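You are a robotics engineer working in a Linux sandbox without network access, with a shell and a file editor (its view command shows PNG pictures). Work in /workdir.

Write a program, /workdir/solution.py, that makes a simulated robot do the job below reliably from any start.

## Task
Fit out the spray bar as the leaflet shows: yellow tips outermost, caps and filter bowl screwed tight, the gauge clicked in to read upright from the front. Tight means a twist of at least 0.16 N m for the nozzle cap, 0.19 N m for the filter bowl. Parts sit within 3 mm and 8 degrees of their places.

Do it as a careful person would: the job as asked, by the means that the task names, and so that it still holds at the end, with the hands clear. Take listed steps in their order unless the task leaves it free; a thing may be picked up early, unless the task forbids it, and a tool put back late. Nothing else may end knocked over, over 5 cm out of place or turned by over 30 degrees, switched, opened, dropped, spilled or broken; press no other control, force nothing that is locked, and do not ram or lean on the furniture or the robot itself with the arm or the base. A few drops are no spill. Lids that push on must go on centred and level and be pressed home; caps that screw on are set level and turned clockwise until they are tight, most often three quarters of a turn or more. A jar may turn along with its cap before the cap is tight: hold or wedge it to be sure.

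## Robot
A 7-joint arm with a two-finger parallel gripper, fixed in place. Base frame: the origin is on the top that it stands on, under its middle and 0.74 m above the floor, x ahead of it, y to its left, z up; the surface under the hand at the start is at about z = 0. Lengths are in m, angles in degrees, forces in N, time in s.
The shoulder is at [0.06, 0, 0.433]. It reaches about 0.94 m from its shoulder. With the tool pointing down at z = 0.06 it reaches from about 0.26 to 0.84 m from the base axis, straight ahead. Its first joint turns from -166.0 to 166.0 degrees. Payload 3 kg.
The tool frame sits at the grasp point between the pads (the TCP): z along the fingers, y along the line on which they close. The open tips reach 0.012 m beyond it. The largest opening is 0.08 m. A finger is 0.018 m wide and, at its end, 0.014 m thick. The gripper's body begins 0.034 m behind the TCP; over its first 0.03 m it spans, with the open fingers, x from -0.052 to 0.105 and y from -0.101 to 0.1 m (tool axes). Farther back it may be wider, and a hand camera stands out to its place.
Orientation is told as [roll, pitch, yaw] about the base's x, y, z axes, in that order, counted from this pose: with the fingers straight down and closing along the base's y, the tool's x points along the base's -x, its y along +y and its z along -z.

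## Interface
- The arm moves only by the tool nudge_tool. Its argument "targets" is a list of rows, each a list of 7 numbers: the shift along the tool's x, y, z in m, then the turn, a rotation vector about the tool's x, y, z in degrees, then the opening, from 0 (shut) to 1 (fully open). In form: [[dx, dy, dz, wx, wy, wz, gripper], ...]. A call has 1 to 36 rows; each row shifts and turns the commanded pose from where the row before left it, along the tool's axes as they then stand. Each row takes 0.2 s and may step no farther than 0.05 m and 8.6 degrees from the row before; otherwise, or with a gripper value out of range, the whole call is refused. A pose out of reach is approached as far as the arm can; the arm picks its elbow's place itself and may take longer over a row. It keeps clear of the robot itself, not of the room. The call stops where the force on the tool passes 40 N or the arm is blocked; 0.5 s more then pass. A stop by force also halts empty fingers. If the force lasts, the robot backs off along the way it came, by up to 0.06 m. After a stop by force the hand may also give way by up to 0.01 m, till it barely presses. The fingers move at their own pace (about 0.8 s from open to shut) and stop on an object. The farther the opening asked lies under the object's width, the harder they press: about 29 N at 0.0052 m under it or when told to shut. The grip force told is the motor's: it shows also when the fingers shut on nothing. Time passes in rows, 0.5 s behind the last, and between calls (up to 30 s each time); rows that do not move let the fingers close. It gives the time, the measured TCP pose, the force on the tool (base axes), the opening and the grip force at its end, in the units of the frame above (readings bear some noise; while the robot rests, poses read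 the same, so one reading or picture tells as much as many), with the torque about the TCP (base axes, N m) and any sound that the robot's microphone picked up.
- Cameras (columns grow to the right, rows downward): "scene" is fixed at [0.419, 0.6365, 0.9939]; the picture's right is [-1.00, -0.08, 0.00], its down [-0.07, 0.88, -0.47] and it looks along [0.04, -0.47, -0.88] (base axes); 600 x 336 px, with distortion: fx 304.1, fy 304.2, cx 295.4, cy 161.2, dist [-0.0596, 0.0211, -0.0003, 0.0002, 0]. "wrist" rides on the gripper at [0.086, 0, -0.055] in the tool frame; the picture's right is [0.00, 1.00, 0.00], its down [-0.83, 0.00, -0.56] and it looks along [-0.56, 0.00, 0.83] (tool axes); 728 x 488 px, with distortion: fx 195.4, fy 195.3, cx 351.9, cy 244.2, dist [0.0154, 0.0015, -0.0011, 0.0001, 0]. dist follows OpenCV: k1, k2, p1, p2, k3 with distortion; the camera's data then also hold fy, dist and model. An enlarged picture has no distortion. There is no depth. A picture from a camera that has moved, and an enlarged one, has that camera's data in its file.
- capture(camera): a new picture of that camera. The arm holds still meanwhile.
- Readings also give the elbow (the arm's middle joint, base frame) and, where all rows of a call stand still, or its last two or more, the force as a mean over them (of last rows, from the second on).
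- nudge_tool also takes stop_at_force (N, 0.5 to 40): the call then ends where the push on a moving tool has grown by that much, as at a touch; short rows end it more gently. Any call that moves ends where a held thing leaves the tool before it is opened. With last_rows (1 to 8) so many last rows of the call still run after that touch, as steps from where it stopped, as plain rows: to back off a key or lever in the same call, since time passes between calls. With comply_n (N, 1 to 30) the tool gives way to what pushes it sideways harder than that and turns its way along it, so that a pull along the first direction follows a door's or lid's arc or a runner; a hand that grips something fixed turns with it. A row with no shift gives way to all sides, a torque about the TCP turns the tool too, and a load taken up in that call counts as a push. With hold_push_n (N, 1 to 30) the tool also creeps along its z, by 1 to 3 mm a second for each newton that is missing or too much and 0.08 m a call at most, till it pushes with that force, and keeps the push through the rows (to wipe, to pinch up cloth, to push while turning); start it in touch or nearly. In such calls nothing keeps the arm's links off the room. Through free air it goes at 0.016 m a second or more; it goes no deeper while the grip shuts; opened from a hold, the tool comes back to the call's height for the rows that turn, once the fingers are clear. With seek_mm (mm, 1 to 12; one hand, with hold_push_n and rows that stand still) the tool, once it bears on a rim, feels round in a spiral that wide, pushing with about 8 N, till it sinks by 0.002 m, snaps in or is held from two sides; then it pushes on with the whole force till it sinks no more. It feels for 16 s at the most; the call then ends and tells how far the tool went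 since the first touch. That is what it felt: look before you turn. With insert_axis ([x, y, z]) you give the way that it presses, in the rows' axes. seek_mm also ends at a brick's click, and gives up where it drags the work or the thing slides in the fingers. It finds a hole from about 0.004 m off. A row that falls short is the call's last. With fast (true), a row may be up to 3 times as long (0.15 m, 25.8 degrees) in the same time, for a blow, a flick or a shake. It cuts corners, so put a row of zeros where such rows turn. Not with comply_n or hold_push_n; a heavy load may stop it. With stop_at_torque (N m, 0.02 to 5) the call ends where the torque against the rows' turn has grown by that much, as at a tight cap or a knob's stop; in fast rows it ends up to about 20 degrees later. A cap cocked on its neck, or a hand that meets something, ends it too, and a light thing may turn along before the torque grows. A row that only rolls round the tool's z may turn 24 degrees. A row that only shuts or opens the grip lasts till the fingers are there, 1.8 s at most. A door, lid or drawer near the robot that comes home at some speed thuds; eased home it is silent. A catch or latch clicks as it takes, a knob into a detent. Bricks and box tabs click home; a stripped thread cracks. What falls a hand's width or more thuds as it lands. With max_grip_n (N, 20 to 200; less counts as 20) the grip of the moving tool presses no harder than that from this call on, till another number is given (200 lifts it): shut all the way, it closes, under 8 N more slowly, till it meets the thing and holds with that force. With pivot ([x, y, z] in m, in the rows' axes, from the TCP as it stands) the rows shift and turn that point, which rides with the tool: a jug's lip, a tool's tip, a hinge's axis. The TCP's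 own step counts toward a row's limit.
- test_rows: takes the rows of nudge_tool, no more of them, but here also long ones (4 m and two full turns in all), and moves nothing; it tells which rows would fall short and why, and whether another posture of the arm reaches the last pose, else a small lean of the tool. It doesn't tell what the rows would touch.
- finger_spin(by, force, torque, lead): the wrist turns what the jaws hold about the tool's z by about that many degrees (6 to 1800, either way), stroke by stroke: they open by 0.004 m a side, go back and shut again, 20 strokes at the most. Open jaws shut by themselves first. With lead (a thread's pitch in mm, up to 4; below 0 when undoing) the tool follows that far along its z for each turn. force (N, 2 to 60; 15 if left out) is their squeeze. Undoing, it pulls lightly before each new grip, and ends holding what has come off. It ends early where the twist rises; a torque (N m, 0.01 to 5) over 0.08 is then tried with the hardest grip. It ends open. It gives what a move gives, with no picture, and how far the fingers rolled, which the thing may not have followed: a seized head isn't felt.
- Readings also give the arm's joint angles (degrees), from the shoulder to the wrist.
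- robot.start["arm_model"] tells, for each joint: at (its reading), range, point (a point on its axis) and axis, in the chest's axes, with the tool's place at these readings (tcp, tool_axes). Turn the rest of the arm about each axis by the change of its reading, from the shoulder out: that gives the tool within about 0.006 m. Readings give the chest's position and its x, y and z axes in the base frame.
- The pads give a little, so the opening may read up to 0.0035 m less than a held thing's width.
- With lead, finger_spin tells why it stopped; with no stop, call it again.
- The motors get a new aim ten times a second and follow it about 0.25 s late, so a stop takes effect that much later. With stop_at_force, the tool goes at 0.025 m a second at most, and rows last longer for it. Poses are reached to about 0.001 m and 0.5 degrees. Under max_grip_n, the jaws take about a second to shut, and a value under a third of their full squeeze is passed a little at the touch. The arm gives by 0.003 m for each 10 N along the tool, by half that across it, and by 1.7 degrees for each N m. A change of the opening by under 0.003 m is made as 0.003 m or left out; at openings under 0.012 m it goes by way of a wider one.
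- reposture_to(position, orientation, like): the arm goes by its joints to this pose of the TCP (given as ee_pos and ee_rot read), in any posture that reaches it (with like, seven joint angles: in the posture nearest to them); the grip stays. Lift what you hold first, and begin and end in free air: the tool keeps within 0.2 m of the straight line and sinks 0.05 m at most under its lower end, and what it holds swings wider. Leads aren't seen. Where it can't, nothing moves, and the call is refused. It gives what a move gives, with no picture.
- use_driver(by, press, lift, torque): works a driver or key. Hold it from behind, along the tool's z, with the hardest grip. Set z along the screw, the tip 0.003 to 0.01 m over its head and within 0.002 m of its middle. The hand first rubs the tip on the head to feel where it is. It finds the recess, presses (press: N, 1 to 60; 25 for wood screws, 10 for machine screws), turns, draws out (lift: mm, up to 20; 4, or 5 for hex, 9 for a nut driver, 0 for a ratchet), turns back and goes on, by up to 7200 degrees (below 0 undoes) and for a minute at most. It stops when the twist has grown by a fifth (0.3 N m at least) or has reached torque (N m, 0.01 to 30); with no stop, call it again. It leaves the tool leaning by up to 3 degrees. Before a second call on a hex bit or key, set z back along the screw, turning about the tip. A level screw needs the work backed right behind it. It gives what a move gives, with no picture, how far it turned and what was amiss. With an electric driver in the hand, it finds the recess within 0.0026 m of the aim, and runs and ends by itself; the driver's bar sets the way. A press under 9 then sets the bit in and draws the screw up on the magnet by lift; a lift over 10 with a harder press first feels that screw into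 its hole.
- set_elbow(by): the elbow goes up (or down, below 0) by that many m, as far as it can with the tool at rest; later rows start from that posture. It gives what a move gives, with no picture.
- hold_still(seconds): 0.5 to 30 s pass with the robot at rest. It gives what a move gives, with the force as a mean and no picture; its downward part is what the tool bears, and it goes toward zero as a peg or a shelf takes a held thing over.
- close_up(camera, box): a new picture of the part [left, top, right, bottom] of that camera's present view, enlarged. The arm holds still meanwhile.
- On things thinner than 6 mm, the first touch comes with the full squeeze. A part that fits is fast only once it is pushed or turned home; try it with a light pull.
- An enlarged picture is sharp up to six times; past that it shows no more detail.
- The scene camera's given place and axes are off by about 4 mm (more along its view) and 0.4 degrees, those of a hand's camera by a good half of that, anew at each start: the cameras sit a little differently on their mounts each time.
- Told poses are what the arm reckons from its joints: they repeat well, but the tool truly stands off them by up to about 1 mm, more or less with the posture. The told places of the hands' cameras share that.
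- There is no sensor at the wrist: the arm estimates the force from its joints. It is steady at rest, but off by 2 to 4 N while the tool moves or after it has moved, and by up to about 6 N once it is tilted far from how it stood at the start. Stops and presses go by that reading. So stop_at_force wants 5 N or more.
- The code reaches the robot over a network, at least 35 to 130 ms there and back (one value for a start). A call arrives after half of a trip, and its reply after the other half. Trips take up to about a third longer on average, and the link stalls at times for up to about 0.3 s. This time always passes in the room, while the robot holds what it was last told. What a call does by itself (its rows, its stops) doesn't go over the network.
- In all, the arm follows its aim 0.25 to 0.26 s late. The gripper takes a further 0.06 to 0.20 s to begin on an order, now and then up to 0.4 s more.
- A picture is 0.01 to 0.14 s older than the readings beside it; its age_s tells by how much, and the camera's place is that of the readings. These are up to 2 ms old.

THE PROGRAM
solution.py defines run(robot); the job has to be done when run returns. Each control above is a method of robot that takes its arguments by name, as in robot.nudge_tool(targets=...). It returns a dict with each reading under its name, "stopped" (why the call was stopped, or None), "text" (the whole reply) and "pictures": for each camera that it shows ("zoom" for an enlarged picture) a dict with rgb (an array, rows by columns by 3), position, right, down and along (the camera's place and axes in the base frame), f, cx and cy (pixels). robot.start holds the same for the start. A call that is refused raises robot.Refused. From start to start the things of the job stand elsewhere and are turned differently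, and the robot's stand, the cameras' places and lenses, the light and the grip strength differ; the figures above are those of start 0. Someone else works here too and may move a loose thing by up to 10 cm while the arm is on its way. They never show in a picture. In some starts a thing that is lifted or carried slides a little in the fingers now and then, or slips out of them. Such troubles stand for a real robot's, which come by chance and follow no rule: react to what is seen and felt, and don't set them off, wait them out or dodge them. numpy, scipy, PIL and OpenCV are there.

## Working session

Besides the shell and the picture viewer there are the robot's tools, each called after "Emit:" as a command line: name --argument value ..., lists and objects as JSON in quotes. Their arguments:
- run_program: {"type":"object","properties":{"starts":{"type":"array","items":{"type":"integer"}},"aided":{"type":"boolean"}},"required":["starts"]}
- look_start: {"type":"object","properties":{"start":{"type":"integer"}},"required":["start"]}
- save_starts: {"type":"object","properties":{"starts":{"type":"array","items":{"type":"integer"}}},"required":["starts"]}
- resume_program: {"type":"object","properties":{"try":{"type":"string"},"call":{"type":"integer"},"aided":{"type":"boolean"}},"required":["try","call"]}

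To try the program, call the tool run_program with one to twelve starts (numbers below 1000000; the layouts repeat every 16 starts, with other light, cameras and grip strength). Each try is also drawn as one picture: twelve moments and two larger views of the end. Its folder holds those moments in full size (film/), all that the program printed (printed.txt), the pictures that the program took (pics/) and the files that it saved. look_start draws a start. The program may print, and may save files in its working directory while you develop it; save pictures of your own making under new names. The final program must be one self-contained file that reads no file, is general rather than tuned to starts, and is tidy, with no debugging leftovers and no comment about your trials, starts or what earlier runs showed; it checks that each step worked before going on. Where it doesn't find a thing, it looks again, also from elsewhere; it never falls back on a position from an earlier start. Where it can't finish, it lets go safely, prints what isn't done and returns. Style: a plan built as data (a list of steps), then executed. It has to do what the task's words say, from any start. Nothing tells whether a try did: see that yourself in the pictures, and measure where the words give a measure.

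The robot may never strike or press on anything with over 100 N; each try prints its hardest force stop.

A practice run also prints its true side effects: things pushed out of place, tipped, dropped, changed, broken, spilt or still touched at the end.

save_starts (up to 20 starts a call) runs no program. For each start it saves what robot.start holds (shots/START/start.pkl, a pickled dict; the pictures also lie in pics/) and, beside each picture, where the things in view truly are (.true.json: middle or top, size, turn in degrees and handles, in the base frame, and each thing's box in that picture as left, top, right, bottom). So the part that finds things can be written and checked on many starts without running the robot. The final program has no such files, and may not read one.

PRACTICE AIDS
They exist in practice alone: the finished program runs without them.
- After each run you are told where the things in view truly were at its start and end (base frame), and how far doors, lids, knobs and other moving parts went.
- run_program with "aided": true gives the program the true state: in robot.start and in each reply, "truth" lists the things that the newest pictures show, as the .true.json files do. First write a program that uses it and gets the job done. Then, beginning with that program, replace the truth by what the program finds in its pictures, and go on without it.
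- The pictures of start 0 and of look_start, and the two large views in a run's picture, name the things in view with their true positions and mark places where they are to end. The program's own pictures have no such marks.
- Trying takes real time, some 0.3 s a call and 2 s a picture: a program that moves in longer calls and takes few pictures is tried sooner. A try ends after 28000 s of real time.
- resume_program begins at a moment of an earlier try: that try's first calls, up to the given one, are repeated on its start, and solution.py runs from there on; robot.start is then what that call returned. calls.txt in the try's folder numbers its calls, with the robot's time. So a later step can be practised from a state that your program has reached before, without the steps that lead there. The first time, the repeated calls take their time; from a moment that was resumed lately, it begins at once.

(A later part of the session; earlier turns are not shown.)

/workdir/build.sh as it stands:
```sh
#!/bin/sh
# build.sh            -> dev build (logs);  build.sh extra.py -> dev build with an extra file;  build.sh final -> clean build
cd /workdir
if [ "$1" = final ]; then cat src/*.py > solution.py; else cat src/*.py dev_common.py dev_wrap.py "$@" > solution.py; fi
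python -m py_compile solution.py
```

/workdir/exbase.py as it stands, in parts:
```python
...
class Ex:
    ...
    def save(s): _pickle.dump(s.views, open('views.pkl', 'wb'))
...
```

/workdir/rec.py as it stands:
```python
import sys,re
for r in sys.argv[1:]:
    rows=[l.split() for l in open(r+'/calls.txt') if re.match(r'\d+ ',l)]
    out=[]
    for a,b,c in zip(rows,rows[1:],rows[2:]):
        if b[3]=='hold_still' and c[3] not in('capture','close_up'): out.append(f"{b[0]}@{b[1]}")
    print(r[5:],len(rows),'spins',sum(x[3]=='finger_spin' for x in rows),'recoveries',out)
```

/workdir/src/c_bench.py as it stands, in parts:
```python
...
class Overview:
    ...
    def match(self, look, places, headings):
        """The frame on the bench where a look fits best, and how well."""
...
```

View /workdir/v/a.png

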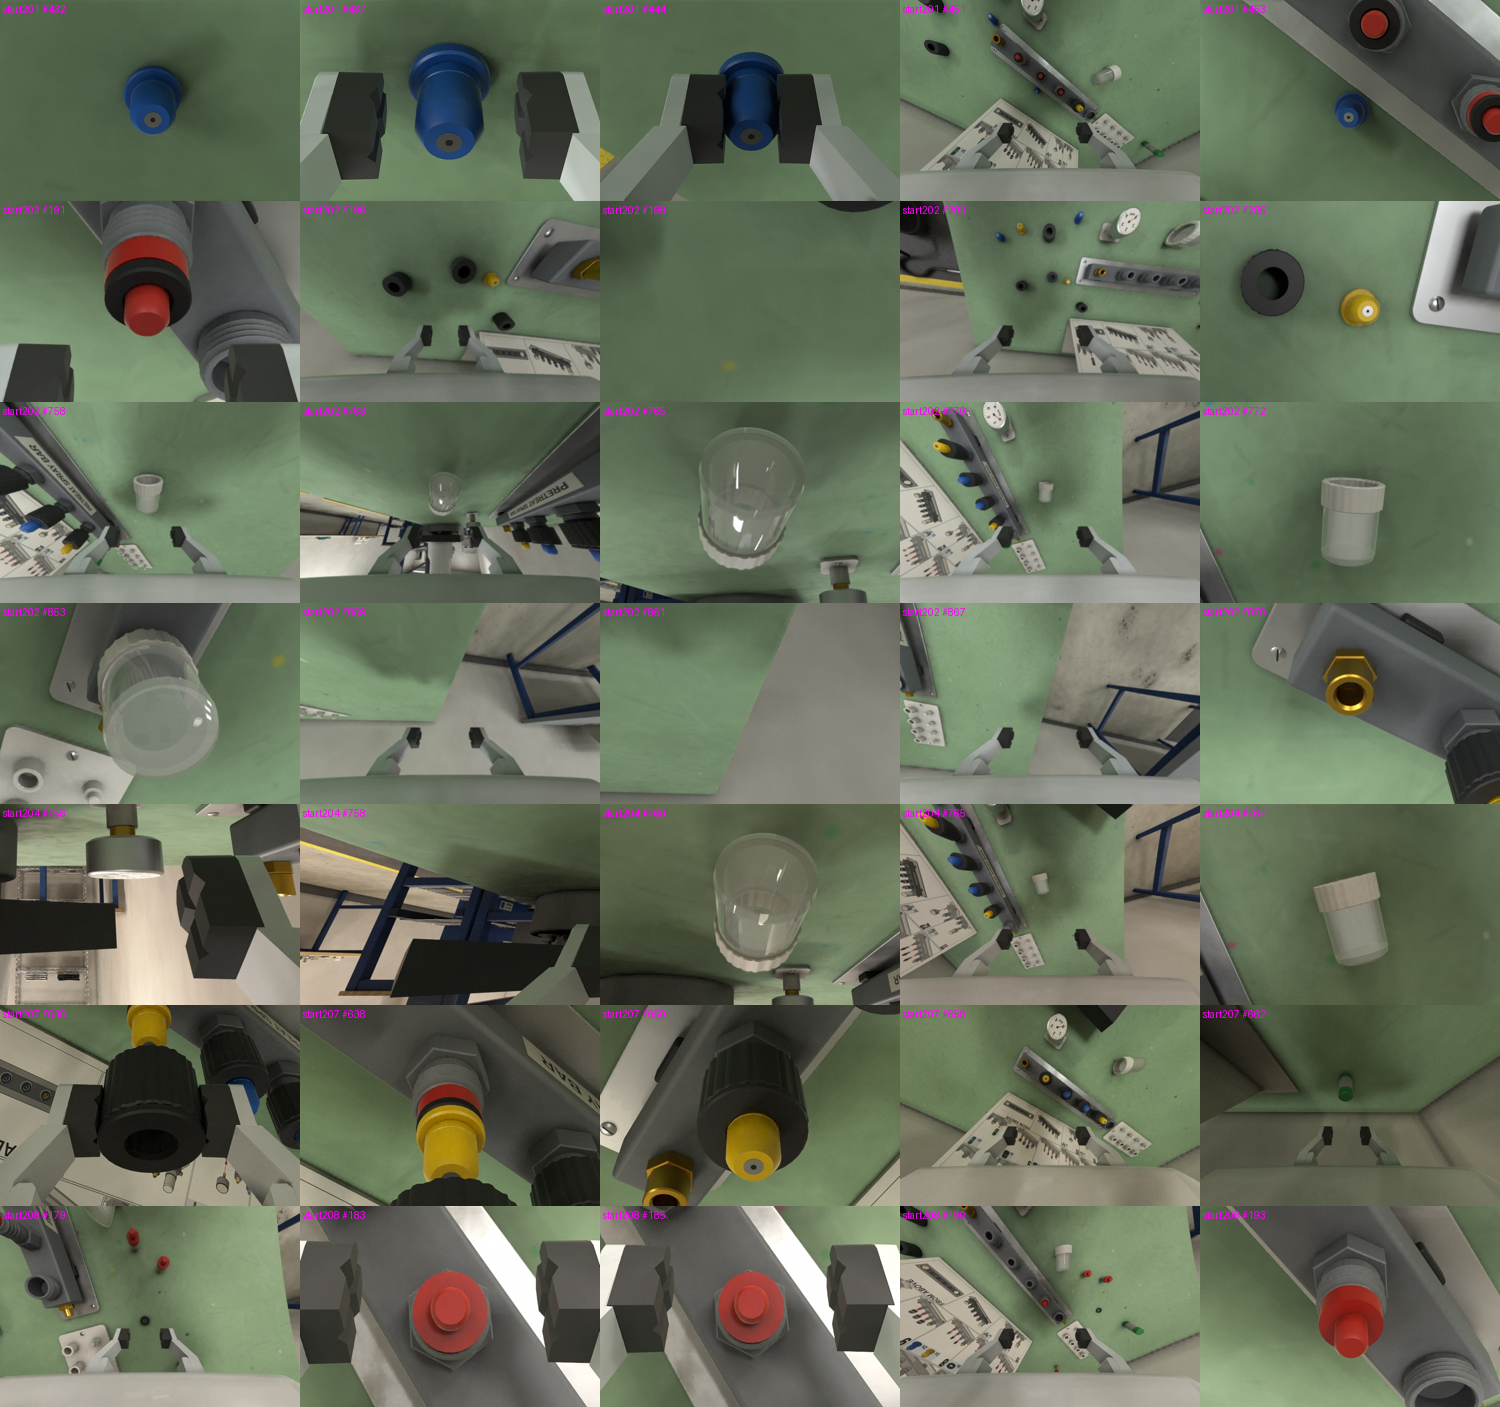

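Emit:
run_program --starts '[212,213,214,215,216,217,218,219,220,221,222,223]'

```text
start 212: the program ran to its end; ended at 1633 s after 875 calls; force stops 1, the hardest at 40 N; side effects: none; picture: runs/051_start212/film.png
truly, at the start (base frame, m): nozzle strainer middle [0.384, 0.24, 0.022], turned -65.0 degrees; yellow spray tip middle [0.399, -0.219, 0.011], turned -125.0 degrees; nozzle strainer middle [0.381, 0.414, 0.022], turned 19.0 degrees; nozzle seal middle [0.284, 0.442, 0.017], turned -90.0 degrees; blue spray tip middle [0.332, -0.25, 0.011], turned -81.0 degrees; nozzle strainer middle [0.332, 0.234, 0.026], turned -70.0 degrees; nozzle seal middle [0.284, 0.397, 0.017], turned -90.0 degrees; blue spray tip middle [0.222, -0.206, 0.011], turned -125.0 degrees; nozzle strainer middle [0.187, 0.052, 0.022], turned 114.0 degrees; nozzle seal middle [0.284, 0.353, 0.017], turned -90.0 degrees; yellow spray tip middle [0.259, -0.298, 0.011], turned -93.0 degrees; nozzle cap middle [0.328, -0.168, 0.014], turned -96.0 degrees; nozzle cap middle [0.197, -0.299, 0.014], turned -83.0 degrees; nozzle cap middle [0.401, -0.135, 0.014], turned -94.0 degrees; nozzle cap middle [0.345, -0.301, 0.014], turned -4.0 degrees; filter bowl middle [0.204, 0.14, 0.023], turned 0.0 degrees
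truly, at the end (base frame, m): yellow spray tip middle [0.301, 0.163, 0.097], turned -67.0 degrees; blue spray tip middle [0.3, 0.033, 0.097], turned -31.0 degrees; blue spray tip middle [0.3, 0.098, 0.097], turned -55.0 degrees; yellow spray tip middle [0.301, -0.032, 0.097], turned -31.0 degrees; filter element middle [0.3, 0.238, 0.072], turned -46.0 degrees; nozzle cap middle [0.3, 0.098, 0.08], turned -69.0 degrees; nozzle cap middle [0.3, -0.032, 0.079], turned 160.0 degrees; nozzle cap middle [0.3, 0.163, 0.079], turned -174.0 degrees; nozzle cap middle [0.3, 0.033, 0.08], turned -15.0 degrees; filter bowl middle [0.3, 0.237, 0.082], turned -133.0 degrees; pressure gauge middle [0.3, -0.1, 0.072], turned -90.0 degrees; leaflet middle [0.52, 0.122, 0.133], turned -90.0 degrees

start 213: the program ran to its end; ended at 1459 s after 827 calls; force stops 0; side effects: none; picture: runs/051_start213/film.png
truly, at the start (base frame, m): nozzle strainer middle [0.468, 0.178, 0.022], turned 28.0 degrees; nozzle seal middle [0.687, 0.285, 0.017], turned -135.0 degrees; yellow spray tip middle [0.169, -0.242, 0.011], turned 84.0 degrees; nozzle strainer middle [0.766, 0.133, 0.022], turned -17.0 degrees; nozzle seal middle [0.655, 0.253, 0.017], turned -135.0 degrees; blue spray tip middle [0.229, -0.336, 0.011], turned 62.0 degrees; nozzle strainer middle [0.637, 0.081, 0.022], turned -52.0 degrees; nozzle seal middle [0.623, 0.222, 0.017], turned -135.0 degrees; blue spray tip middle [0.384, -0.179, 0.011], turned -23.0 degrees; nozzle strainer middle [0.478, -0.075, 0.022], turned 14.0 degrees; nozzle seal middle [0.591, 0.19, 0.017], turned -135.0 degrees; yellow spray tip middle [0.17, -0.133, 0.011], turned -97.0 degrees; filter element middle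 [0.538, 0.232, 0.028], turned -57.0 degrees; nozzle cap middle [0.133, -0.187, 0.014], turned -137.0 degrees; nozzle cap middle [0.238, -0.238, 0.014], turned -134.0 degrees; nozzle cap middle [0.302, -0.276, 0.014], turned -140.0 degrees
truly, at the end (base frame, m): yellow spray tip middle [0.469, 0.045, 0.097], turned 175.0 degrees; blue spray tip middle [0.377, -0.047, 0.097], turned 112.0 degrees; blue spray tip middle [0.423, -0.001, 0.097], turned 7.0 degrees; yellow spray tip middle [0.332, -0.093, 0.097], turned -67.0 degrees; filter element middle [0.522, 0.097, 0.072], turned -78.0 degrees; nozzle cap middle [0.331, -0.093, 0.079], turned -98.0 degrees; nozzle cap middle [0.423, -0.001, 0.08], turned -74.0 degrees; nozzle cap middle [0.469, 0.045, 0.08], turned -80.0 degrees; nozzle cap middle [0.377, -0.047, 0.079], turned 109.0 degrees; filter bowl middle [0.521, 0.097, 0.082], turned 74.0 degrees; pressure gauge middle [0.283, -0.141, 0.072], turned -136.0 degrees; leaflet middle [0.549, -0.245, 0.133], turned -132.0 degrees

start 214: the program ran to its end; ended at 1734 s after 951 calls; force stops 1, the hardest at 40 N; side effects: none; picture: runs/051_start214/film.png
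truly, at the start (base frame, m): nozzle strainer middle [0.547, 0.234, 0.022], turned 130.0 degrees; nozzle seal middle [0.687, 0.285, 0.017], turned -135.0 degrees; yellow spray tip middle [0.195, -0.272, 0.011], turned -142.0 degrees; nozzle strainer middle [0.643, 0.073, 0.022], turned -176.0 degrees; nozzle seal middle [0.655, 0.253, 0.017], turned -135.0 degrees; blue spray tip middle [0.195, -0.345, 0.011], turned -145.0 degrees; nozzle strainer middle [0.761, 0.134, 0.022], turned -120.0 degrees; nozzle seal middle [0.623, 0.222, 0.017], turned -135.0 degrees; blue spray tip middle [0.222, -0.235, 0.011], turned 138.0 degrees; nozzle strainer middle [0.46, 0.295, 0.022], turned -17.0 degrees; nozzle seal middle [0.591, 0.19, 0.017], turned -135.0 degrees; yellow spray tip middle [0.08, -0.258, 0.011], turned 71.0 degrees; filter element middle [0.788, 0.342, 0.028], turned 129.0 degrees; nozzle cap middle [0.167, -0.136, 0.014], turned -112.0 degrees; nozzle cap middle [0.1, -0.197, 0.014], turned -157.0 degrees; nozzle cap middle [0.307, -0.229, 0.014], turned -134.0 degrees
truly, at the end (base frame, m): yellow spray tip middle [0.469, 0.045, 0.097], turned -53.0 degrees; blue spray tip middle [0.377, -0.047, 0.097], turned -54.0 degrees; blue spray tip middle [0.423, -0.002, 0.097], turned -162.0 degrees; yellow spray tip middle [0.332, -0.093, 0.097], turned 150.0 degrees; filter element middle [0.521, 0.096, 0.072], turned 110.0 degrees; nozzle cap middle [0.331, -0.093, 0.079], turned -178.0 degrees; nozzle cap middle [0.377, -0.047, 0.08], turned 113.0 degrees; nozzle cap middle [0.469, 0.045, 0.079], turned 175.0 degrees; nozzle cap middle [0.423, -0.001, 0.079], turned 119.0 degrees; filter bowl middle [0.521, 0.097, 0.082], turned -168.0 degrees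; pressure gauge middle [0.283, -0.141, 0.072], turned -135.0 degrees; leaflet middle [0.596, -0.189, 0.133], turned -134.0 degrees

start 215: the program ran to its end; ended at 1526 s after 805 calls; force stops 0; side effects: none; picture: runs/051_start215/film.png
truly, at the start (base frame, m): nozzle strainer middle [0.282, 0.757, 0.022], turned 68.0 degrees; nozzle seal middle [0.284, 0.687, 0.017], turned -90.0 degrees; yellow spray tip middle [0.171, 0.033, 0.011], turned -118.0 degrees; nozzle strainer middle [0.224, 0.543, 0.022], turned -135.0 degrees; nozzle seal middle [0.284, 0.642, 0.017], turned -90.0 degrees; blue spray tip middle [0.192, -0.175, 0.011], turned -81.0 degrees; nozzle strainer middle [0.092, 0.506, 0.022], turned 153.0 degrees; nozzle seal middle [0.284, 0.597, 0.017], turned -90.0 degrees; blue spray tip middle [0.282, 0.05, 0.011], turned -71.0 degrees; nozzle strainer middle [0.198, 0.251, 0.022], turned -19.0 degrees; nozzle seal middle [0.284, 0.552, 0.017], turned -90.0 degrees; yellow spray tip middle [0.28, 0.0, 0.011], turned -76.0 degrees; filter element middle [0.396, 0.284, 0.028], turned 153.0 degrees; nozzle cap middle [0.336, 0.036, 0.014], turned -115.0 degrees; nozzle cap middle [0.315, -0.055, 0.014], turned -88.0 degrees; nozzle cap middle [0.46, 0.05, 0.014], turned -89.0 degrees
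truly, at the end (base frame, m): yellow spray tip middle [0.299, 0.168, 0.097], turned -59.0 degrees; blue spray tip middle [0.3, 0.233, 0.097], turned 38.0 degrees; blue spray tip middle [0.299, 0.298, 0.097], turned -112.0 degrees; yellow spray tip middle [0.3, 0.363, 0.097], turned -85.0 degrees; filter element middle [0.299, 0.437, 0.072], turned -177.0 degrees; nozzle cap middle [0.3, 0.363, 0.08], turned 14.0 degrees; nozzle cap middle [0.3, 0.298, 0.079], turned -128.0 degrees; nozzle cap middle [0.3, 0.168, 0.079], turned 141.0 degrees; nozzle cap middle [0.3, 0.233, 0.079], turned -62.0 degrees; filter bowl middle [0.3, 0.437, 0.082], turned -121.0 degrees; pressure gauge middle [0.3, 0.1, 0.072], turned -90.0 degrees; leaflet middle [0.539, 0.297, 0.133], turned -90.0 degrees

start 216: the program ran to its end; ended at 1633 s after 893 calls; force stops 0; side effects: none; picture: runs/051_start216/film.png
truly, at the start (base frame, m): nozzle strainer middle [0.633, 0.177, 0.022], turned 95.0 degrees; nozzle seal middle [0.757, 0.427, 0.017], turned -135.0 degrees; yellow spray tip middle [0.413, -0.088, 0.011], turned -103.0 degrees; nozzle strainer middle [0.599, 0.125, 0.022], turned 38.0 degrees; nozzle seal middle [0.726, 0.395, 0.017], turned -135.0 degrees; blue spray tip middle [0.168, -0.051, 0.011], turned -155.0 degrees; nozzle strainer middle [0.461, 0.419, 0.022], turned 85.0 degrees; nozzle seal middle [0.694, 0.363, 0.017], turned -135.0 degrees; blue spray tip middle [0.307, -0.035, 0.011], turned -101.0 degrees; nozzle strainer middle [0.865, 0.172, 0.022], turned -86.0 degrees; nozzle seal middle [0.662, 0.332, 0.017], turned -135.0 degrees; filter element middle [0.399, 0.132, 0.028], turned 81.0 degrees; nozzle cap middle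 [0.239, 0.002, 0.014], turned -121.0 degrees; nozzle cap middle [0.265, -0.113, 0.014], turned 129.0 degrees; nozzle cap middle [0.362, -0.154, 0.014], turned 17.0 degrees; nozzle cap middle [0.435, -0.216, 0.014], turned -145.0 degrees
truly, at the end (base frame, m): yellow spray tip middle [0.539, 0.186, 0.097], turned -63.0 degrees; blue spray tip middle [0.448, 0.095, 0.097], turned -165.0 degrees; blue spray tip middle [0.494, 0.141, 0.097], turned 50.0 degrees; yellow spray tip middle [0.402, 0.049, 0.097], turned -82.0 degrees; filter element middle [0.592, 0.239, 0.072], turned -29.0 degrees; nozzle cap middle [0.539, 0.186, 0.079], turned 148.0 degrees; nozzle cap middle [0.448, 0.094, 0.079], turned 68.0 degrees; nozzle cap middle [0.494, 0.14, 0.079], turned -38.0 degrees; nozzle cap middle [0.402, 0.048, 0.079], turned -147.0 degrees; filter bowl middle [0.592, 0.239, 0.082], turned 20.0 degrees; pressure gauge middle [0.354, 0.0, 0.072], turned -135.0 degrees; leaflet middle [0.655, -0.085, 0.133], turned -135.0 degrees

start 217: the program ran to its end; ended at 1520 s after 866 calls; force stops 0; side effects: none; picture: runs/051_start217/film.png
truly, at the start (base frame, m): nozzle strainer middle [0.562, 0.015, 0.022], turned -172.0 degrees; nozzle seal middle [0.687, 0.285, 0.017], turned -135.0 degrees; yellow spray tip middle [0.145, -0.215, 0.011], turned -107.0 degrees; nozzle strainer middle [0.496, 0.184, 0.022], turned -135.0 degrees; nozzle seal middle [0.655, 0.253, 0.017], turned -135.0 degrees; blue spray tip middle [0.053, -0.31, 0.011], turned -116.0 degrees; nozzle strainer middle [0.392, 0.255, 0.022], turned 125.0 degrees; nozzle seal middle [0.623, 0.222, 0.017], turned -135.0 degrees; blue spray tip middle [0.219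, -0.161, 0.011], turned -128.0 degrees; nozzle strainer middle [0.46, -0.102, 0.022], turned 36.0 degrees; nozzle seal middle [0.591, 0.19, 0.017], turned -135.0 degrees; filter element middle [0.732, 0.378, 0.028], turned -35.0 degrees; nozzle cap middle [0.149, -0.141, 0.014], turned -107.0 degrees; nozzle cap middle [0.173, -0.297, 0.014], turned -156.0 degrees; nozzle cap middle [0.331, -0.297, 0.014], turned -145.0 degrees; filter bowl middle [0.405, 0.151, 0.023], turned -72.0 degrees
truly, at the end (base frame, m): yellow spray tip middle [0.469, 0.045, 0.097], turned -38.0 degrees; blue spray tip middle [0.422, -0.001, 0.097], turned -26.0 degrees; blue spray tip middle [0.377, -0.047, 0.097], turned -37.0 degrees; yellow spray tip middle [0.332, -0.093, 0.097], turned -79.0 degrees; filter element middle [0.522, 0.097, 0.072], turned -55.0 degrees; nozzle cap middle [0.331, -0.093, 0.079], turned -134.0 degrees; nozzle cap middle [0.377, -0.047, 0.079], turned 167.0 degrees; nozzle cap middle [0.469, 0.045, 0.079], turned 174.0 degrees; nozzle cap middle [0.423, -0.001, 0.079], turned -159.0 degrees; filter bowl middle [0.521, 0.097, 0.082], turned -160.0 degrees; pressure gauge middle [0.283, -0.141, 0.072], turned -135.0 degrees; leaflet middle [0.659, -0.135, 0.133], turned -136.0 degrees

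start 218: the program ran to its end; ended at 1049 s after 638 calls; force stops 0; side effects: none; picture: runs/051_start218/film.png
truly, at the start (base frame, m): nozzle strainer middle [0.743, -0.45, 0.022], turned -61.0 degrees; nozzle seal middle [0.837, -0.284, 0.017], turned 180.0 degrees; yellow spray tip middle [0.111, -0.388, 0.011], turned 151.0 degrees; nozzle strainer middle [0.606, -0.387, 0.022], turned 64.0 degrees; nozzle seal middle [0.792, -0.284, 0.017], turned 180.0 degrees; blue spray tip middle [-0.041, -0.241, 0.011], turned -35.0 degrees; nozzle strainer middle [0.612, -0.194, 0.022], turned -22.0 degrees; nozzle seal middle [0.747, -0.284, 0.017], turned 180.0 degrees; blue spray tip middle [0.173, -0.171, 0.011], turned -176.0 degrees; nozzle strainer middle [0.881, -0.231, 0.022], turned 148.0 degrees; nozzle seal middle [0.702, -0.284, 0.017], turned 180.0 degrees; yellow spray tip middle [0.018, -0.213, 0.011], turned 149.0 degrees; filter element middle [0.674, -0.03, 0.028], turned -37.0 degrees; nozzle cap middle [0.25, -0.423, 0.014], turned -148.0 degrees; nozzle cap middle [0.098, -0.216, 0.014], turned 155.0 degrees; nozzle cap middle [0.125, -0.33, 0.014], turned -25.0 degrees
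truly, at the end (base frame, m): nozzle strainer middle [0.382, -0.3, 0.072], turned -29.0 degrees; nozzle seal middle [0.833, -0.289, 0.018], turned 158.0 degrees; yellow spray tip middle [0.512, -0.3, 0.097], turned -159.0 degrees; nozzle seal middle [0.382, -0.3, 0.084], turned -171.0 degrees; blue spray tip middle [-0.041, -0.241, 0.011], turned -35.0 degrees; nozzle strainer middle [0.448, -0.301, 0.072], turned -25.0 degrees; nozzle seal middle [0.448, -0.301, 0.084], turned -179.0 degrees; blue spray tip middle [0.173, -0.171, 0.011], turned -176.0 degrees; nozzle strainer middle [0.319, -0.3, 0.072], turned -32.0 degrees; yellow spray tip middle [0.018, -0.213, 0.011], turned 149.0 degrees; filter element middle [0.674, -0.03, 0.028], turned -37.0 degrees; nozzle cap middle [0.513, -0.3, 0.079], turned 149.0 degrees; nozzle cap middle [0.098, -0.216, 0.014], turned 155.0 degrees; nozzle cap middle [0.125, -0.33, 0.014], turned -25.0 degrees; nozzle cap middle [0.026, -0.371, 0.014], turned 177.0 degrees; filter bowl middle [0.467, -0.186, 0.023], turned -2.0 degrees
Stopped because the seal is no longer where it was. Not done: seal on port 4, blue tip on port 2, blue tip on port 3, yellow tip on port 4, cap on port 2, cap on port 3, cap on port 4, filter element on neck, filter bowl on neck, gauge on coupler.

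start 219: the program ran to its end; ended at 1502 s after 829 calls; force stops 0; side effects: none; picture: runs/051_start219/film.png
truly, at the start (base frame, m): nozzle strainer middle [0.756, 0.093, 0.022], turned -15.0 degrees; nozzle seal middle [0.722, 0.321, 0.017], turned -135.0 degrees; yellow spray tip middle [0.189, -0.066, 0.011], turned -116.0 degrees; nozzle strainer middle [0.85, 0.276, 0.022], turned 82.0 degrees; nozzle seal middle [0.69, 0.289, 0.017], turned -135.0 degrees; blue spray tip middle [0.237, -0.312, 0.011], turned -126.0 degrees; nozzle strainer middle [0.42, 0.363, 0.022], turned -125.0 degrees; nozzle seal middle [0.659, 0.257, 0.017], turned -135.0 degrees; blue spray tip middle [0.242, -0.078, 0.011], turned -117.0 degrees; nozzle strainer middle [0.311, 0.069, 0.022], turned 27.0 degrees; nozzle seal middle [0.627, 0.225, 0.017], turned -135.0 degrees; yellow spray tip middle [0.148, -0.261, 0.011], turned -132.0 degrees; filter element middle [0.499, -0.107, 0.028], turned 117.0 degrees; nozzle cap middle [0.304, -0.176, 0.014], turned -160.0 degrees; nozzle cap middle [0.158, -0.141, 0.014], turned -105.0 degrees; nozzle cap middle [0.276, -0.246, 0.014], turned -132.0 degrees
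truly, at the end (base frame, m): yellow spray tip middle [0.367, -0.058, 0.097], turned -136.0 degrees; blue spray tip middle [0.458, 0.034, 0.097], turned -66.0 degrees; blue spray tip middle [0.413, -0.011, 0.097], turned -67.0 degrees; yellow spray tip middle [0.504, 0.081, 0.097], turned -52.0 degrees; filter element middle [0.556, 0.133, 0.072], turned 137.0 degrees; nozzle cap middle [0.504, 0.08, 0.079], turned -144.0 degrees; nozzle cap middle [0.366, -0.058, 0.079], turned -169.0 degrees; nozzle cap middle [0.458, 0.034, 0.079], turned 176.0 degrees; nozzle cap middle [0.412, -0.012, 0.079], turned 156.0 degrees; filter bowl middle [0.556, 0.132, 0.082], turned -168.0 degrees; pressure gauge middle [0.318, -0.106, 0.072], turned -136.0 degrees; leaflet middle [0.633, -0.173, 0.133], turned -135.0 degrees

start 220: the program ran to its end; ended at 1549 s after 832 calls; force stops 0; side effects: none; picture: runs/051_start220/film.png
truly, at the start (base frame, m): nozzle strainer middle [0.623, 0.408, 0.022], turned -72.0 degrees; nozzle seal middle [0.687, 0.286, 0.017], turned -135.0 degrees; yellow spray tip middle [0.144, -0.162, 0.011], turned -147.0 degrees; nozzle strainer middle [0.685, 0.0, 0.022], turned 96.0 degrees; nozzle seal middle [0.655, 0.254, 0.017], turned -135.0 degrees; nozzle strainer middle [0.776, 0.056, 0.022], turned -20.0 degrees; nozzle seal middle [0.623, 0.222, 0.017], turned -135.0 degrees; blue spray tip middle [0.17, -0.198, 0.011], turned -157.0 degrees; nozzle strainer middle [0.676, 0.097, 0.022], turned 13.0 degrees; nozzle seal middle [0.591, 0.19, 0.017], turned -135.0 degrees; filter element middle [0.364, 0.136, 0.028], turned 27.0 degrees; nozzle cap middle [0.316, -0.215, 0.014], turned -153.0 degrees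; nozzle cap middle [0.225, -0.25, 0.014], turned -74.0 degrees; nozzle cap middle [0.261, -0.3, 0.014], turned -25.0 degrees; nozzle cap middle [0.331, -0.371, 0.014], turned -133.0 degrees; filter bowl middle [0.284, 0.085, 0.023], turned -115.0 degrees
truly, at the end (base frame, m): yellow spray tip middle [0.469, 0.045, 0.097], turned -66.0 degrees; blue spray tip middle [0.378, -0.047, 0.097], turned -64.0 degrees; blue spray tip middle [0.423, -0.002, 0.097], turned -56.0 degrees; yellow spray tip middle [0.331, -0.093, 0.097], turned -49.0 degrees; filter element middle [0.522, 0.098, 0.072], turned 18.0 degrees; nozzle cap middle [0.469, 0.045, 0.08], turned -109.0 degrees; nozzle cap middle [0.423, -0.001, 0.079], turned -121.0 degrees; nozzle cap middle [0.377, -0.047, 0.079], turned -78.0 degrees; nozzle cap middle [0.331, -0.093, 0.079], turned 175.0 degrees; filter bowl middle [0.521, 0.097, 0.082], turned -154.0 degrees; pressure gauge middle [0.283, -0.141, 0.072], turned -135.0 degrees; leaflet middle [0.558, -0.23, 0.133], turned -138.0 degrees

start 221: the program ran to its end; ended at 1487 s after 815 calls; force stops 0; side effects: none; picture: runs/051_start221/film.png
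truly, at the start (base frame, m): nozzle strainer middle [0.875, -0.194, 0.022], turned 116.0 degrees; yellow spray tip middle [0.18, -0.366, 0.011], turned -157.0 degrees; nozzle strainer middle [0.555, -0.156, 0.022], turned 177.0 degrees; nozzle seal middle [0.742, -0.284, 0.017], turned 180.0 degrees; blue spray tip middle [0.079, -0.195, 0.011], turned 174.0 degrees; nozzle strainer middle [0.539, -0.429, 0.022], turned -90.0 degrees; nozzle seal middle [0.697, -0.284, 0.017], turned 180.0 degrees; blue spray tip middle [0.132, -0.247, 0.011], turned -5.0 degrees; nozzle strainer middle [0.406, -0.413, 0.022], turned -102.0 degrees; nozzle seal middle [0.652, -0.284, 0.017], turned 180.0 degrees; yellow spray tip middle [0.028, -0.26, 0.011], turned -159.0 degrees; filter element middle [0.367, -0.154, 0.028], turned -13.0 degrees; nozzle cap middle [0.065, -0.319, 0.014], turned -180.0 degrees; nozzle cap middle [0.01, -0.338, 0.014], turned 166.0 degrees; nozzle cap middle [0.07, -0.407, 0.014], turned -176.0 degrees; nozzle cap middle [0.092, -0.477, 0.014], turned 150.0 degrees
truly, at the end (base frame, m): yellow spray tip middle [0.462, -0.3, 0.097], turned -108.0 degrees; blue spray tip middle [0.333, -0.3, 0.097], turned 44.0 degrees; blue spray tip middle [0.398, -0.299, 0.097], turned -44.0 degrees; yellow spray tip middle [0.268, -0.3, 0.097], turned -120.0 degrees; filter element middle [0.538, -0.3, 0.072], turned -13.0 degrees; nozzle cap middle [0.463, -0.3, 0.079], turned 156.0 degrees; nozzle cap middle [0.268, -0.3, 0.079], turned 115.0 degrees; nozzle cap middle [0.398, -0.3, 0.079], turned 129.0 degrees; nozzle cap middle [0.333, -0.3, 0.079], turned 76.0 degrees; filter bowl middle [0.537, -0.3, 0.082], turned 109.0 degrees; pressure gauge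 middle [0.2, -0.3, 0.072], turned 180.0 degrees; leaflet middle [0.375, -0.569, 0.133], turned 180.0 degrees

start 222: the program ran to its end; ended at 1540 s after 856 calls; force stops 0; side effects: none; picture: runs/051_start222/film.png
truly, at the start (base frame, m): nozzle strainer middle [0.447, 0.313, 0.022], turned 92.0 degrees; nozzle seal middle [0.758, 0.356, 0.017], turned -135.0 degrees; yellow spray tip middle [0.264, -0.058, 0.011], turned -138.0 degrees; nozzle strainer middle [0.527, 0.312, 0.022], turned -104.0 degrees; nozzle seal middle [0.726, 0.324, 0.017], turned -135.0 degrees; blue spray tip middle [0.162, -0.223, 0.011], turned -170.0 degrees; nozzle strainer middle [0.741, 0.116, 0.022], turned -102.0 degrees; nozzle seal middle [0.694, 0.292, 0.017], turned -135.0 degrees; blue spray tip middle [0.322, -0.026, 0.011], turned -133.0 degrees; nozzle strainer middle [0.581, 0.021, 0.022], turned -49.0 degrees; nozzle seal middle [0.662, 0.261, 0.017], turned -135.0 degrees; yellow spray tip middle [0.221, -0.142, 0.011], turned -111.0 degrees; filter element middle [0.371, 0.032, 0.028], turned 93.0 degrees; nozzle cap middle [0.401, -0.177, 0.014], turned -104.0 degrees; nozzle cap middle [0.235, -0.222, 0.014], turned -157.0 degrees; nozzle cap middle [0.4, -0.275, 0.014], turned -120.0 degrees
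truly, at the end (base frame, m): yellow spray tip middle [0.539, 0.115, 0.097], turned -158.0 degrees; blue spray tip middle [0.493, 0.069, 0.097], turned -100.0 degrees; blue spray tip middle [0.447, 0.023, 0.097], turned 38.0 degrees; yellow spray tip middle [0.402, -0.023, 0.097], turned -51.0 degrees; filter element middle [0.593, 0.168, 0.072], turned 133.0 degrees; nozzle cap middle [0.54, 0.115, 0.08], turned -81.0 degrees; nozzle cap middle [0.402, -0.023, 0.079], turned 149.0 degrees; nozzle cap middle [0.448, 0.023, 0.079], turned 178.0 degrees; nozzle cap middle [0.494, 0.069, 0.079], turned -153.0 degrees; filter bowl middle [0.592, 0.168, 0.082], turned -150.0 degrees; pressure gauge middle [0.354, -0.071, 0.072], turned -135.0 degrees; leaflet middle [0.667, -0.137, 0.133], turned -135.0 degrees

start 223: the program ran to its end; ended at 1557 s after 828 calls; force stops 0; side effects: none; picture: runs/051_start223/film.png
truly, at the start (base frame, m): nozzle strainer middle [0.447, 0.594, 0.022], turned 25.0 degrees; nozzle seal middle [0.284, 0.687, 0.017], turned -90.0 degrees; yellow spray tip middle [0.327, -0.092, 0.011], turned -114.0 degrees; nozzle strainer middle [0.036, 0.449, 0.022], turned 115.0 degrees; nozzle seal middle [0.284, 0.642, 0.017], turned -90.0 degrees; nozzle strainer middle [0.261, 0.359, 0.026], turned -113.0 degrees; nozzle seal middle [0.284, 0.597, 0.017], turned -90.0 degrees; blue spray tip middle [0.263, 0.01, 0.011], turned -104.0 degrees; nozzle strainer middle [0.333, 0.208, 0.026], turned 75.0 degrees; nozzle seal middle [0.284, 0.553, 0.017], turned -90.0 degrees; yellow spray tip middle [0.244, -0.04, 0.011], turned -72.0 degrees; filter element middle [0.546, 0.631, 0.028], turned -133.0 degrees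; nozzle cap middle [0.329, -0.011, 0.014], turned -98.0 degrees; nozzle cap middle [0.48, -0.083, 0.014], turned -168.0 degrees; nozzle cap middle [0.513, 0.008, 0.014], turned -74.0 degrees; nozzle cap middle [0.399, -0.051, 0.014], turned -78.0 degrees
truly, at the end (base frame, m): yellow spray tip middle [0.3, 0.168, 0.097], turned -65.0 degrees; blue spray tip middle [0.3, 0.233, 0.097], turned -79.0 degrees; blue spray tip middle [0.3, 0.298, 0.097], turned -104.0 degrees; yellow spray tip middle [0.3, 0.363, 0.097], turned -51.0 degrees; filter element middle [0.3, 0.437, 0.072], turned 117.0 degrees; nozzle cap middle [0.3, 0.363, 0.079], turned -132.0 degrees; nozzle cap middle [0.3, 0.168, 0.08], turned -118.0 degrees; nozzle cap middle [0.3, 0.298, 0.079], turned 172.0 degrees; nozzle cap middle [0.3, 0.233, 0.079], turned -132.0 degrees; filter bowl middle [0.3, 0.437, 0.082], turned -118.0 degrees; pressure gauge middle [0.3, 0.1, 0.072], turned -90.0 degrees; leaflet middle [0.502, 0.298, 0.133], turned -87.0 degrees
```

```bash
cd /workdir; python rec.py runs/051_*; cat > seq.py <<'E'
# seq.py runs/X from to [cols] : pictures of an undebugged run by call number
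import sys,re,glob,os
from PIL import Image,ImageDraw
r,a,b=sys.argv[1],int(sys.argv[2]),int(sys.argv[3]); cols=int(sys.argv[4]) if len(sys.argv)>4 else 5
rows=[l.split() for l in open(r+'/calls.txt') if re.match(r'\d+ ',l)]
pics=sorted((int(os.path.basename(p).split('_')[0]),p) for p in glob.glob(r+'/pics/*.png'))
pics=[p for p in pics if p[0]>0]; pc=[int(x[0]) for x in rows if x[3] in('capture','close_up')]
sel=[(k,p[1]) for k,p in zip(pc,pics) if a<=k<=b]
print(' '.join(x[0]+{'nudge_tool':'n','reposture_to':'R','close_up':'z','capture':'C','finger_spin':'S'}[x[3]] for x in rows if a<=int(x[0])<=b and x[3]!='hold_still'))
W=1500//cols; H=W*488//728
im=Image.new('RGB',(cols*W,-(-len(sel)//cols)*H))
for i,(k,p) in enumerate(sel):
    x=Image.open(p).convert('RGB').resize((W,H)); ImageDraw.Draw(x).text((3,3),f'{k} {os.path.basename(p)}',fill=(255,0,255)); im.paste(x,(i%cols*W,i//cols*H))
im.save('v/a.png')
E
python seq.py runs/051_start218 405 500
```

```text
051_start212 862 spins 12 recoveries ['544@814.4']
051_start213 826 spins 15 recoveries ['456@620.9']
051_start214 948 spins 15 recoveries ['464@667.0', '494@715.1', '530@770.4']
051_start215 800 spins 15 recoveries []
051_start216 893 spins 15 recoveries ['488@688.7']
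051_start217 863 spins 15 recoveries []
051_start218 638 spins 3 recoveries ['452@619.1', '478@660.5', '508@707.1', '525@753.5', '553@813.9', '570@860.4', '587@905.2', '604@954.2', '621@1001.4']
051_start219 828 spins 15 recoveries []
051_start220 830 spins 15 recoveries []
051_start221 814 spins 15 recoveries []
051_start222 855 spins 16 recoveries []
051_start223 827 spins 14 recoveries ['431@614.2', '685@1246.5']
405C 407z 408n 409n 410n 412z 413n 414n 415n 416n 418z 419R 420R 422z 424z 425n 426n 427n 428n 429n 430n 431n 432n 434z 435n 436R 437R 439C 441z 442n 443n 444n 446z 447n 448n 449n 450n 451n 453R 454n 456C 457R 459z 460n 461R 462R 464C 466z 467n 468n 469n 471z 472n 473n 474n 475n 477z 479R 480R 481n 482n 483n 484n 485n 487C 489z 490R 491R 493z 495z 496R 497n 499C
```

View /workdir/v/a.png

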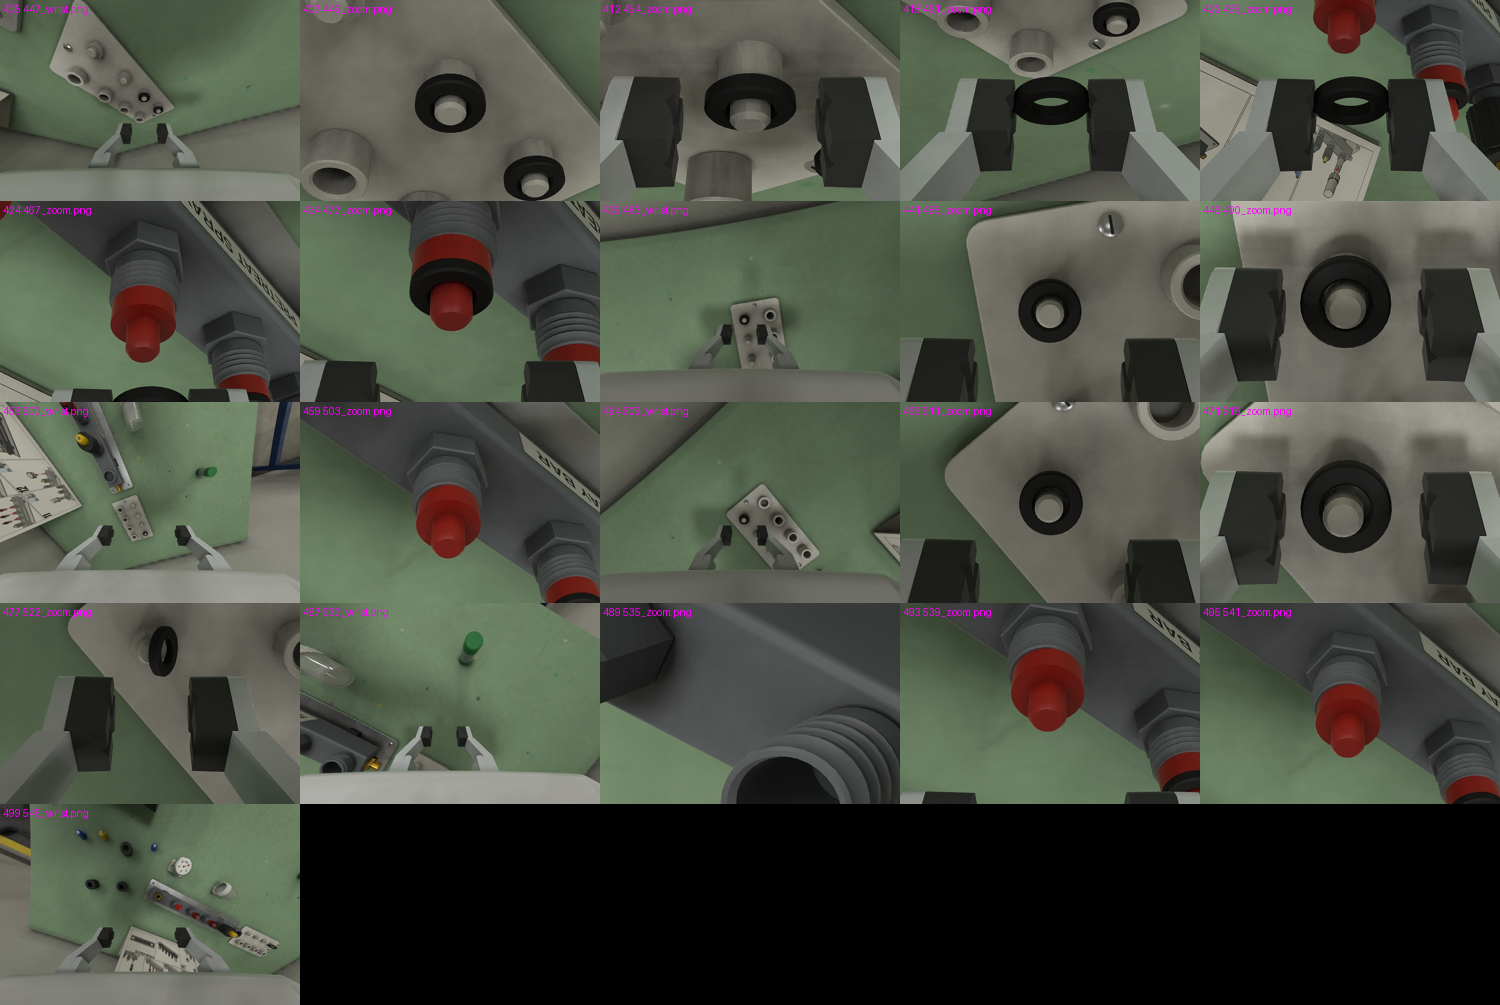

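```bash
cd /workdir; ./build.sh; python seq.py runs/051_start218 500 640 6
```

```text
501z 502n 503R 505C 507z 509R 510n 512C 514z 515R 517z 518n 519R 520R 522C 524z 526R 527n 529C 531z 533z 535z 536R 538z 540z 541R 542n 544C 546z 547n 548R 550C 552z 554R 555n 557C 559z 560R 562z 563n 564R 565R 567C 569z 571R 572n 574C 576z 577R 579z 580n 581R 582R 584C 586z 588R 589n 591C 593z 594R 596z 597n 598R 599R 601C 603z 605R 606n 608C 610z 611R 613z 614n 615R 616R 618C 620z 622R 623n 625C 627z 628R 630z 631n 632R 633R 635C 637z 638R
```

Emit:
run_program --starts '[218,214]' --aided true

```text
start 218: the program ran to its end; ended at 1695 s after 949 calls; force stops 0; side effects: none; picture: runs/052_start218/film.png
truly, at the start (base frame, m): nozzle strainer middle [0.743, -0.45, 0.022], turned -61.0 degrees; nozzle seal middle [0.837, -0.284, 0.017], turned 180.0 degrees; yellow spray tip middle [0.111, -0.388, 0.011], turned 151.0 degrees; nozzle strainer middle [0.606, -0.387, 0.022], turned 64.0 degrees; nozzle seal middle [0.792, -0.284, 0.017], turned 180.0 degrees; blue spray tip middle [-0.041, -0.241, 0.011], turned -35.0 degrees; nozzle strainer middle [0.612, -0.194, 0.022], turned -22.0 degrees; nozzle seal middle [0.747, -0.284, 0.017], turned 180.0 degrees; blue spray tip middle [0.173, -0.171, 0.011], turned -176.0 degrees; nozzle strainer middle [0.881, -0.231, 0.022], turned 148.0 degrees; nozzle seal middle [0.702, -0.284, 0.017], turned 180.0 degrees; yellow spray tip middle [0.018, -0.213, 0.011], turned 149.0 degrees; filter element middle [0.674, -0.03, 0.028], turned -37.0 degrees; nozzle cap middle [0.25, -0.423, 0.014], turned -148.0 degrees; nozzle cap middle [0.098, -0.216, 0.014], turned 155.0 degrees; nozzle cap middle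 [0.125, -0.33, 0.014], turned -25.0 degrees
truly, at the end (base frame, m): yellow spray tip middle [0.512, -0.3, 0.097], turned -159.0 degrees; blue spray tip middle [0.383, -0.301, 0.097], turned 34.0 degrees; blue spray tip middle [0.449, -0.3, 0.097], turned 143.0 degrees; yellow spray tip middle [0.319, -0.3, 0.097], turned -32.0 degrees; filter element middle [0.588, -0.301, 0.072], turned -65.0 degrees; nozzle cap middle [0.513, -0.3, 0.079], turned 149.0 degrees; nozzle cap middle [0.383, -0.3, 0.079], turned -55.0 degrees; nozzle cap middle [0.448, -0.3, 0.079], turned -86.0 degrees; nozzle cap middle [0.318, -0.3, 0.079], turned 121.0 degrees; filter bowl middle [0.587, -0.3, 0.082], turned 133.0 degrees; pressure gauge middle [0.25, -0.3, 0.072], turned -180.0 degrees; leaflet middle [0.432, -0.572, 0.133], turned -179.0 degrees

start 214: the program ran to its end; ended at 1517 s after 801 calls; force stops 0; side effects: none; picture: runs/052_start214/film.png
truly, at the start (base frame, m): nozzle strainer middle [0.547, 0.234, 0.022], turned 130.0 degrees; nozzle seal middle [0.687, 0.285, 0.017], turned -135.0 degrees; yellow spray tip middle [0.195, -0.272, 0.011], turned -142.0 degrees; nozzle strainer middle [0.643, 0.073, 0.022], turned -176.0 degrees; nozzle seal middle [0.655, 0.253, 0.017], turned -135.0 degrees; blue spray tip middle [0.195, -0.345, 0.011], turned -145.0 degrees; nozzle strainer middle [0.761, 0.134, 0.022], turned -120.0 degrees; nozzle seal middle [0.623, 0.222, 0.017], turned -135.0 degrees; blue spray tip middle [0.222, -0.235, 0.011], turned 138.0 degrees; nozzle strainer middle [0.46, 0.295, 0.022], turned -17.0 degrees; nozzle seal middle [0.591, 0.19, 0.017], turned -135.0 degrees; yellow spray tip middle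 [0.08, -0.258, 0.011], turned 71.0 degrees; filter element middle [0.788, 0.342, 0.028], turned 129.0 degrees; nozzle cap middle [0.167, -0.136, 0.014], turned -112.0 degrees; nozzle cap middle [0.1, -0.197, 0.014], turned -157.0 degrees; nozzle cap middle [0.307, -0.229, 0.014], turned -134.0 degrees
truly, at the end (base frame, m): yellow spray tip middle [0.469, 0.044, 0.097], turned -52.0 degrees; blue spray tip middle [0.377, -0.048, 0.097], turned -54.0 degrees; blue spray tip middle [0.423, -0.001, 0.097], turned -162.0 degrees; yellow spray tip middle [0.331, -0.093, 0.097], turned 142.0 degrees; filter element middle [0.521, 0.097, 0.072], turned 110.0 degrees; nozzle cap middle [0.331, -0.093, 0.079], turned -142.0 degrees; nozzle cap middle [0.377, -0.047, 0.079], turned -2.0 degrees; nozzle cap middle [0.469, 0.045, 0.079], turned -158.0 degrees; nozzle cap middle [0.423, -0.001, 0.079], turned 121.0 degrees; filter bowl middle [0.521, 0.097, 0.082], turned -167.0 degrees; pressure gauge middle [0.283, -0.141, 0.072], turned -135.0 degrees; leaflet middle [0.596, -0.189, 0.133], turned -134.0 degrees
```

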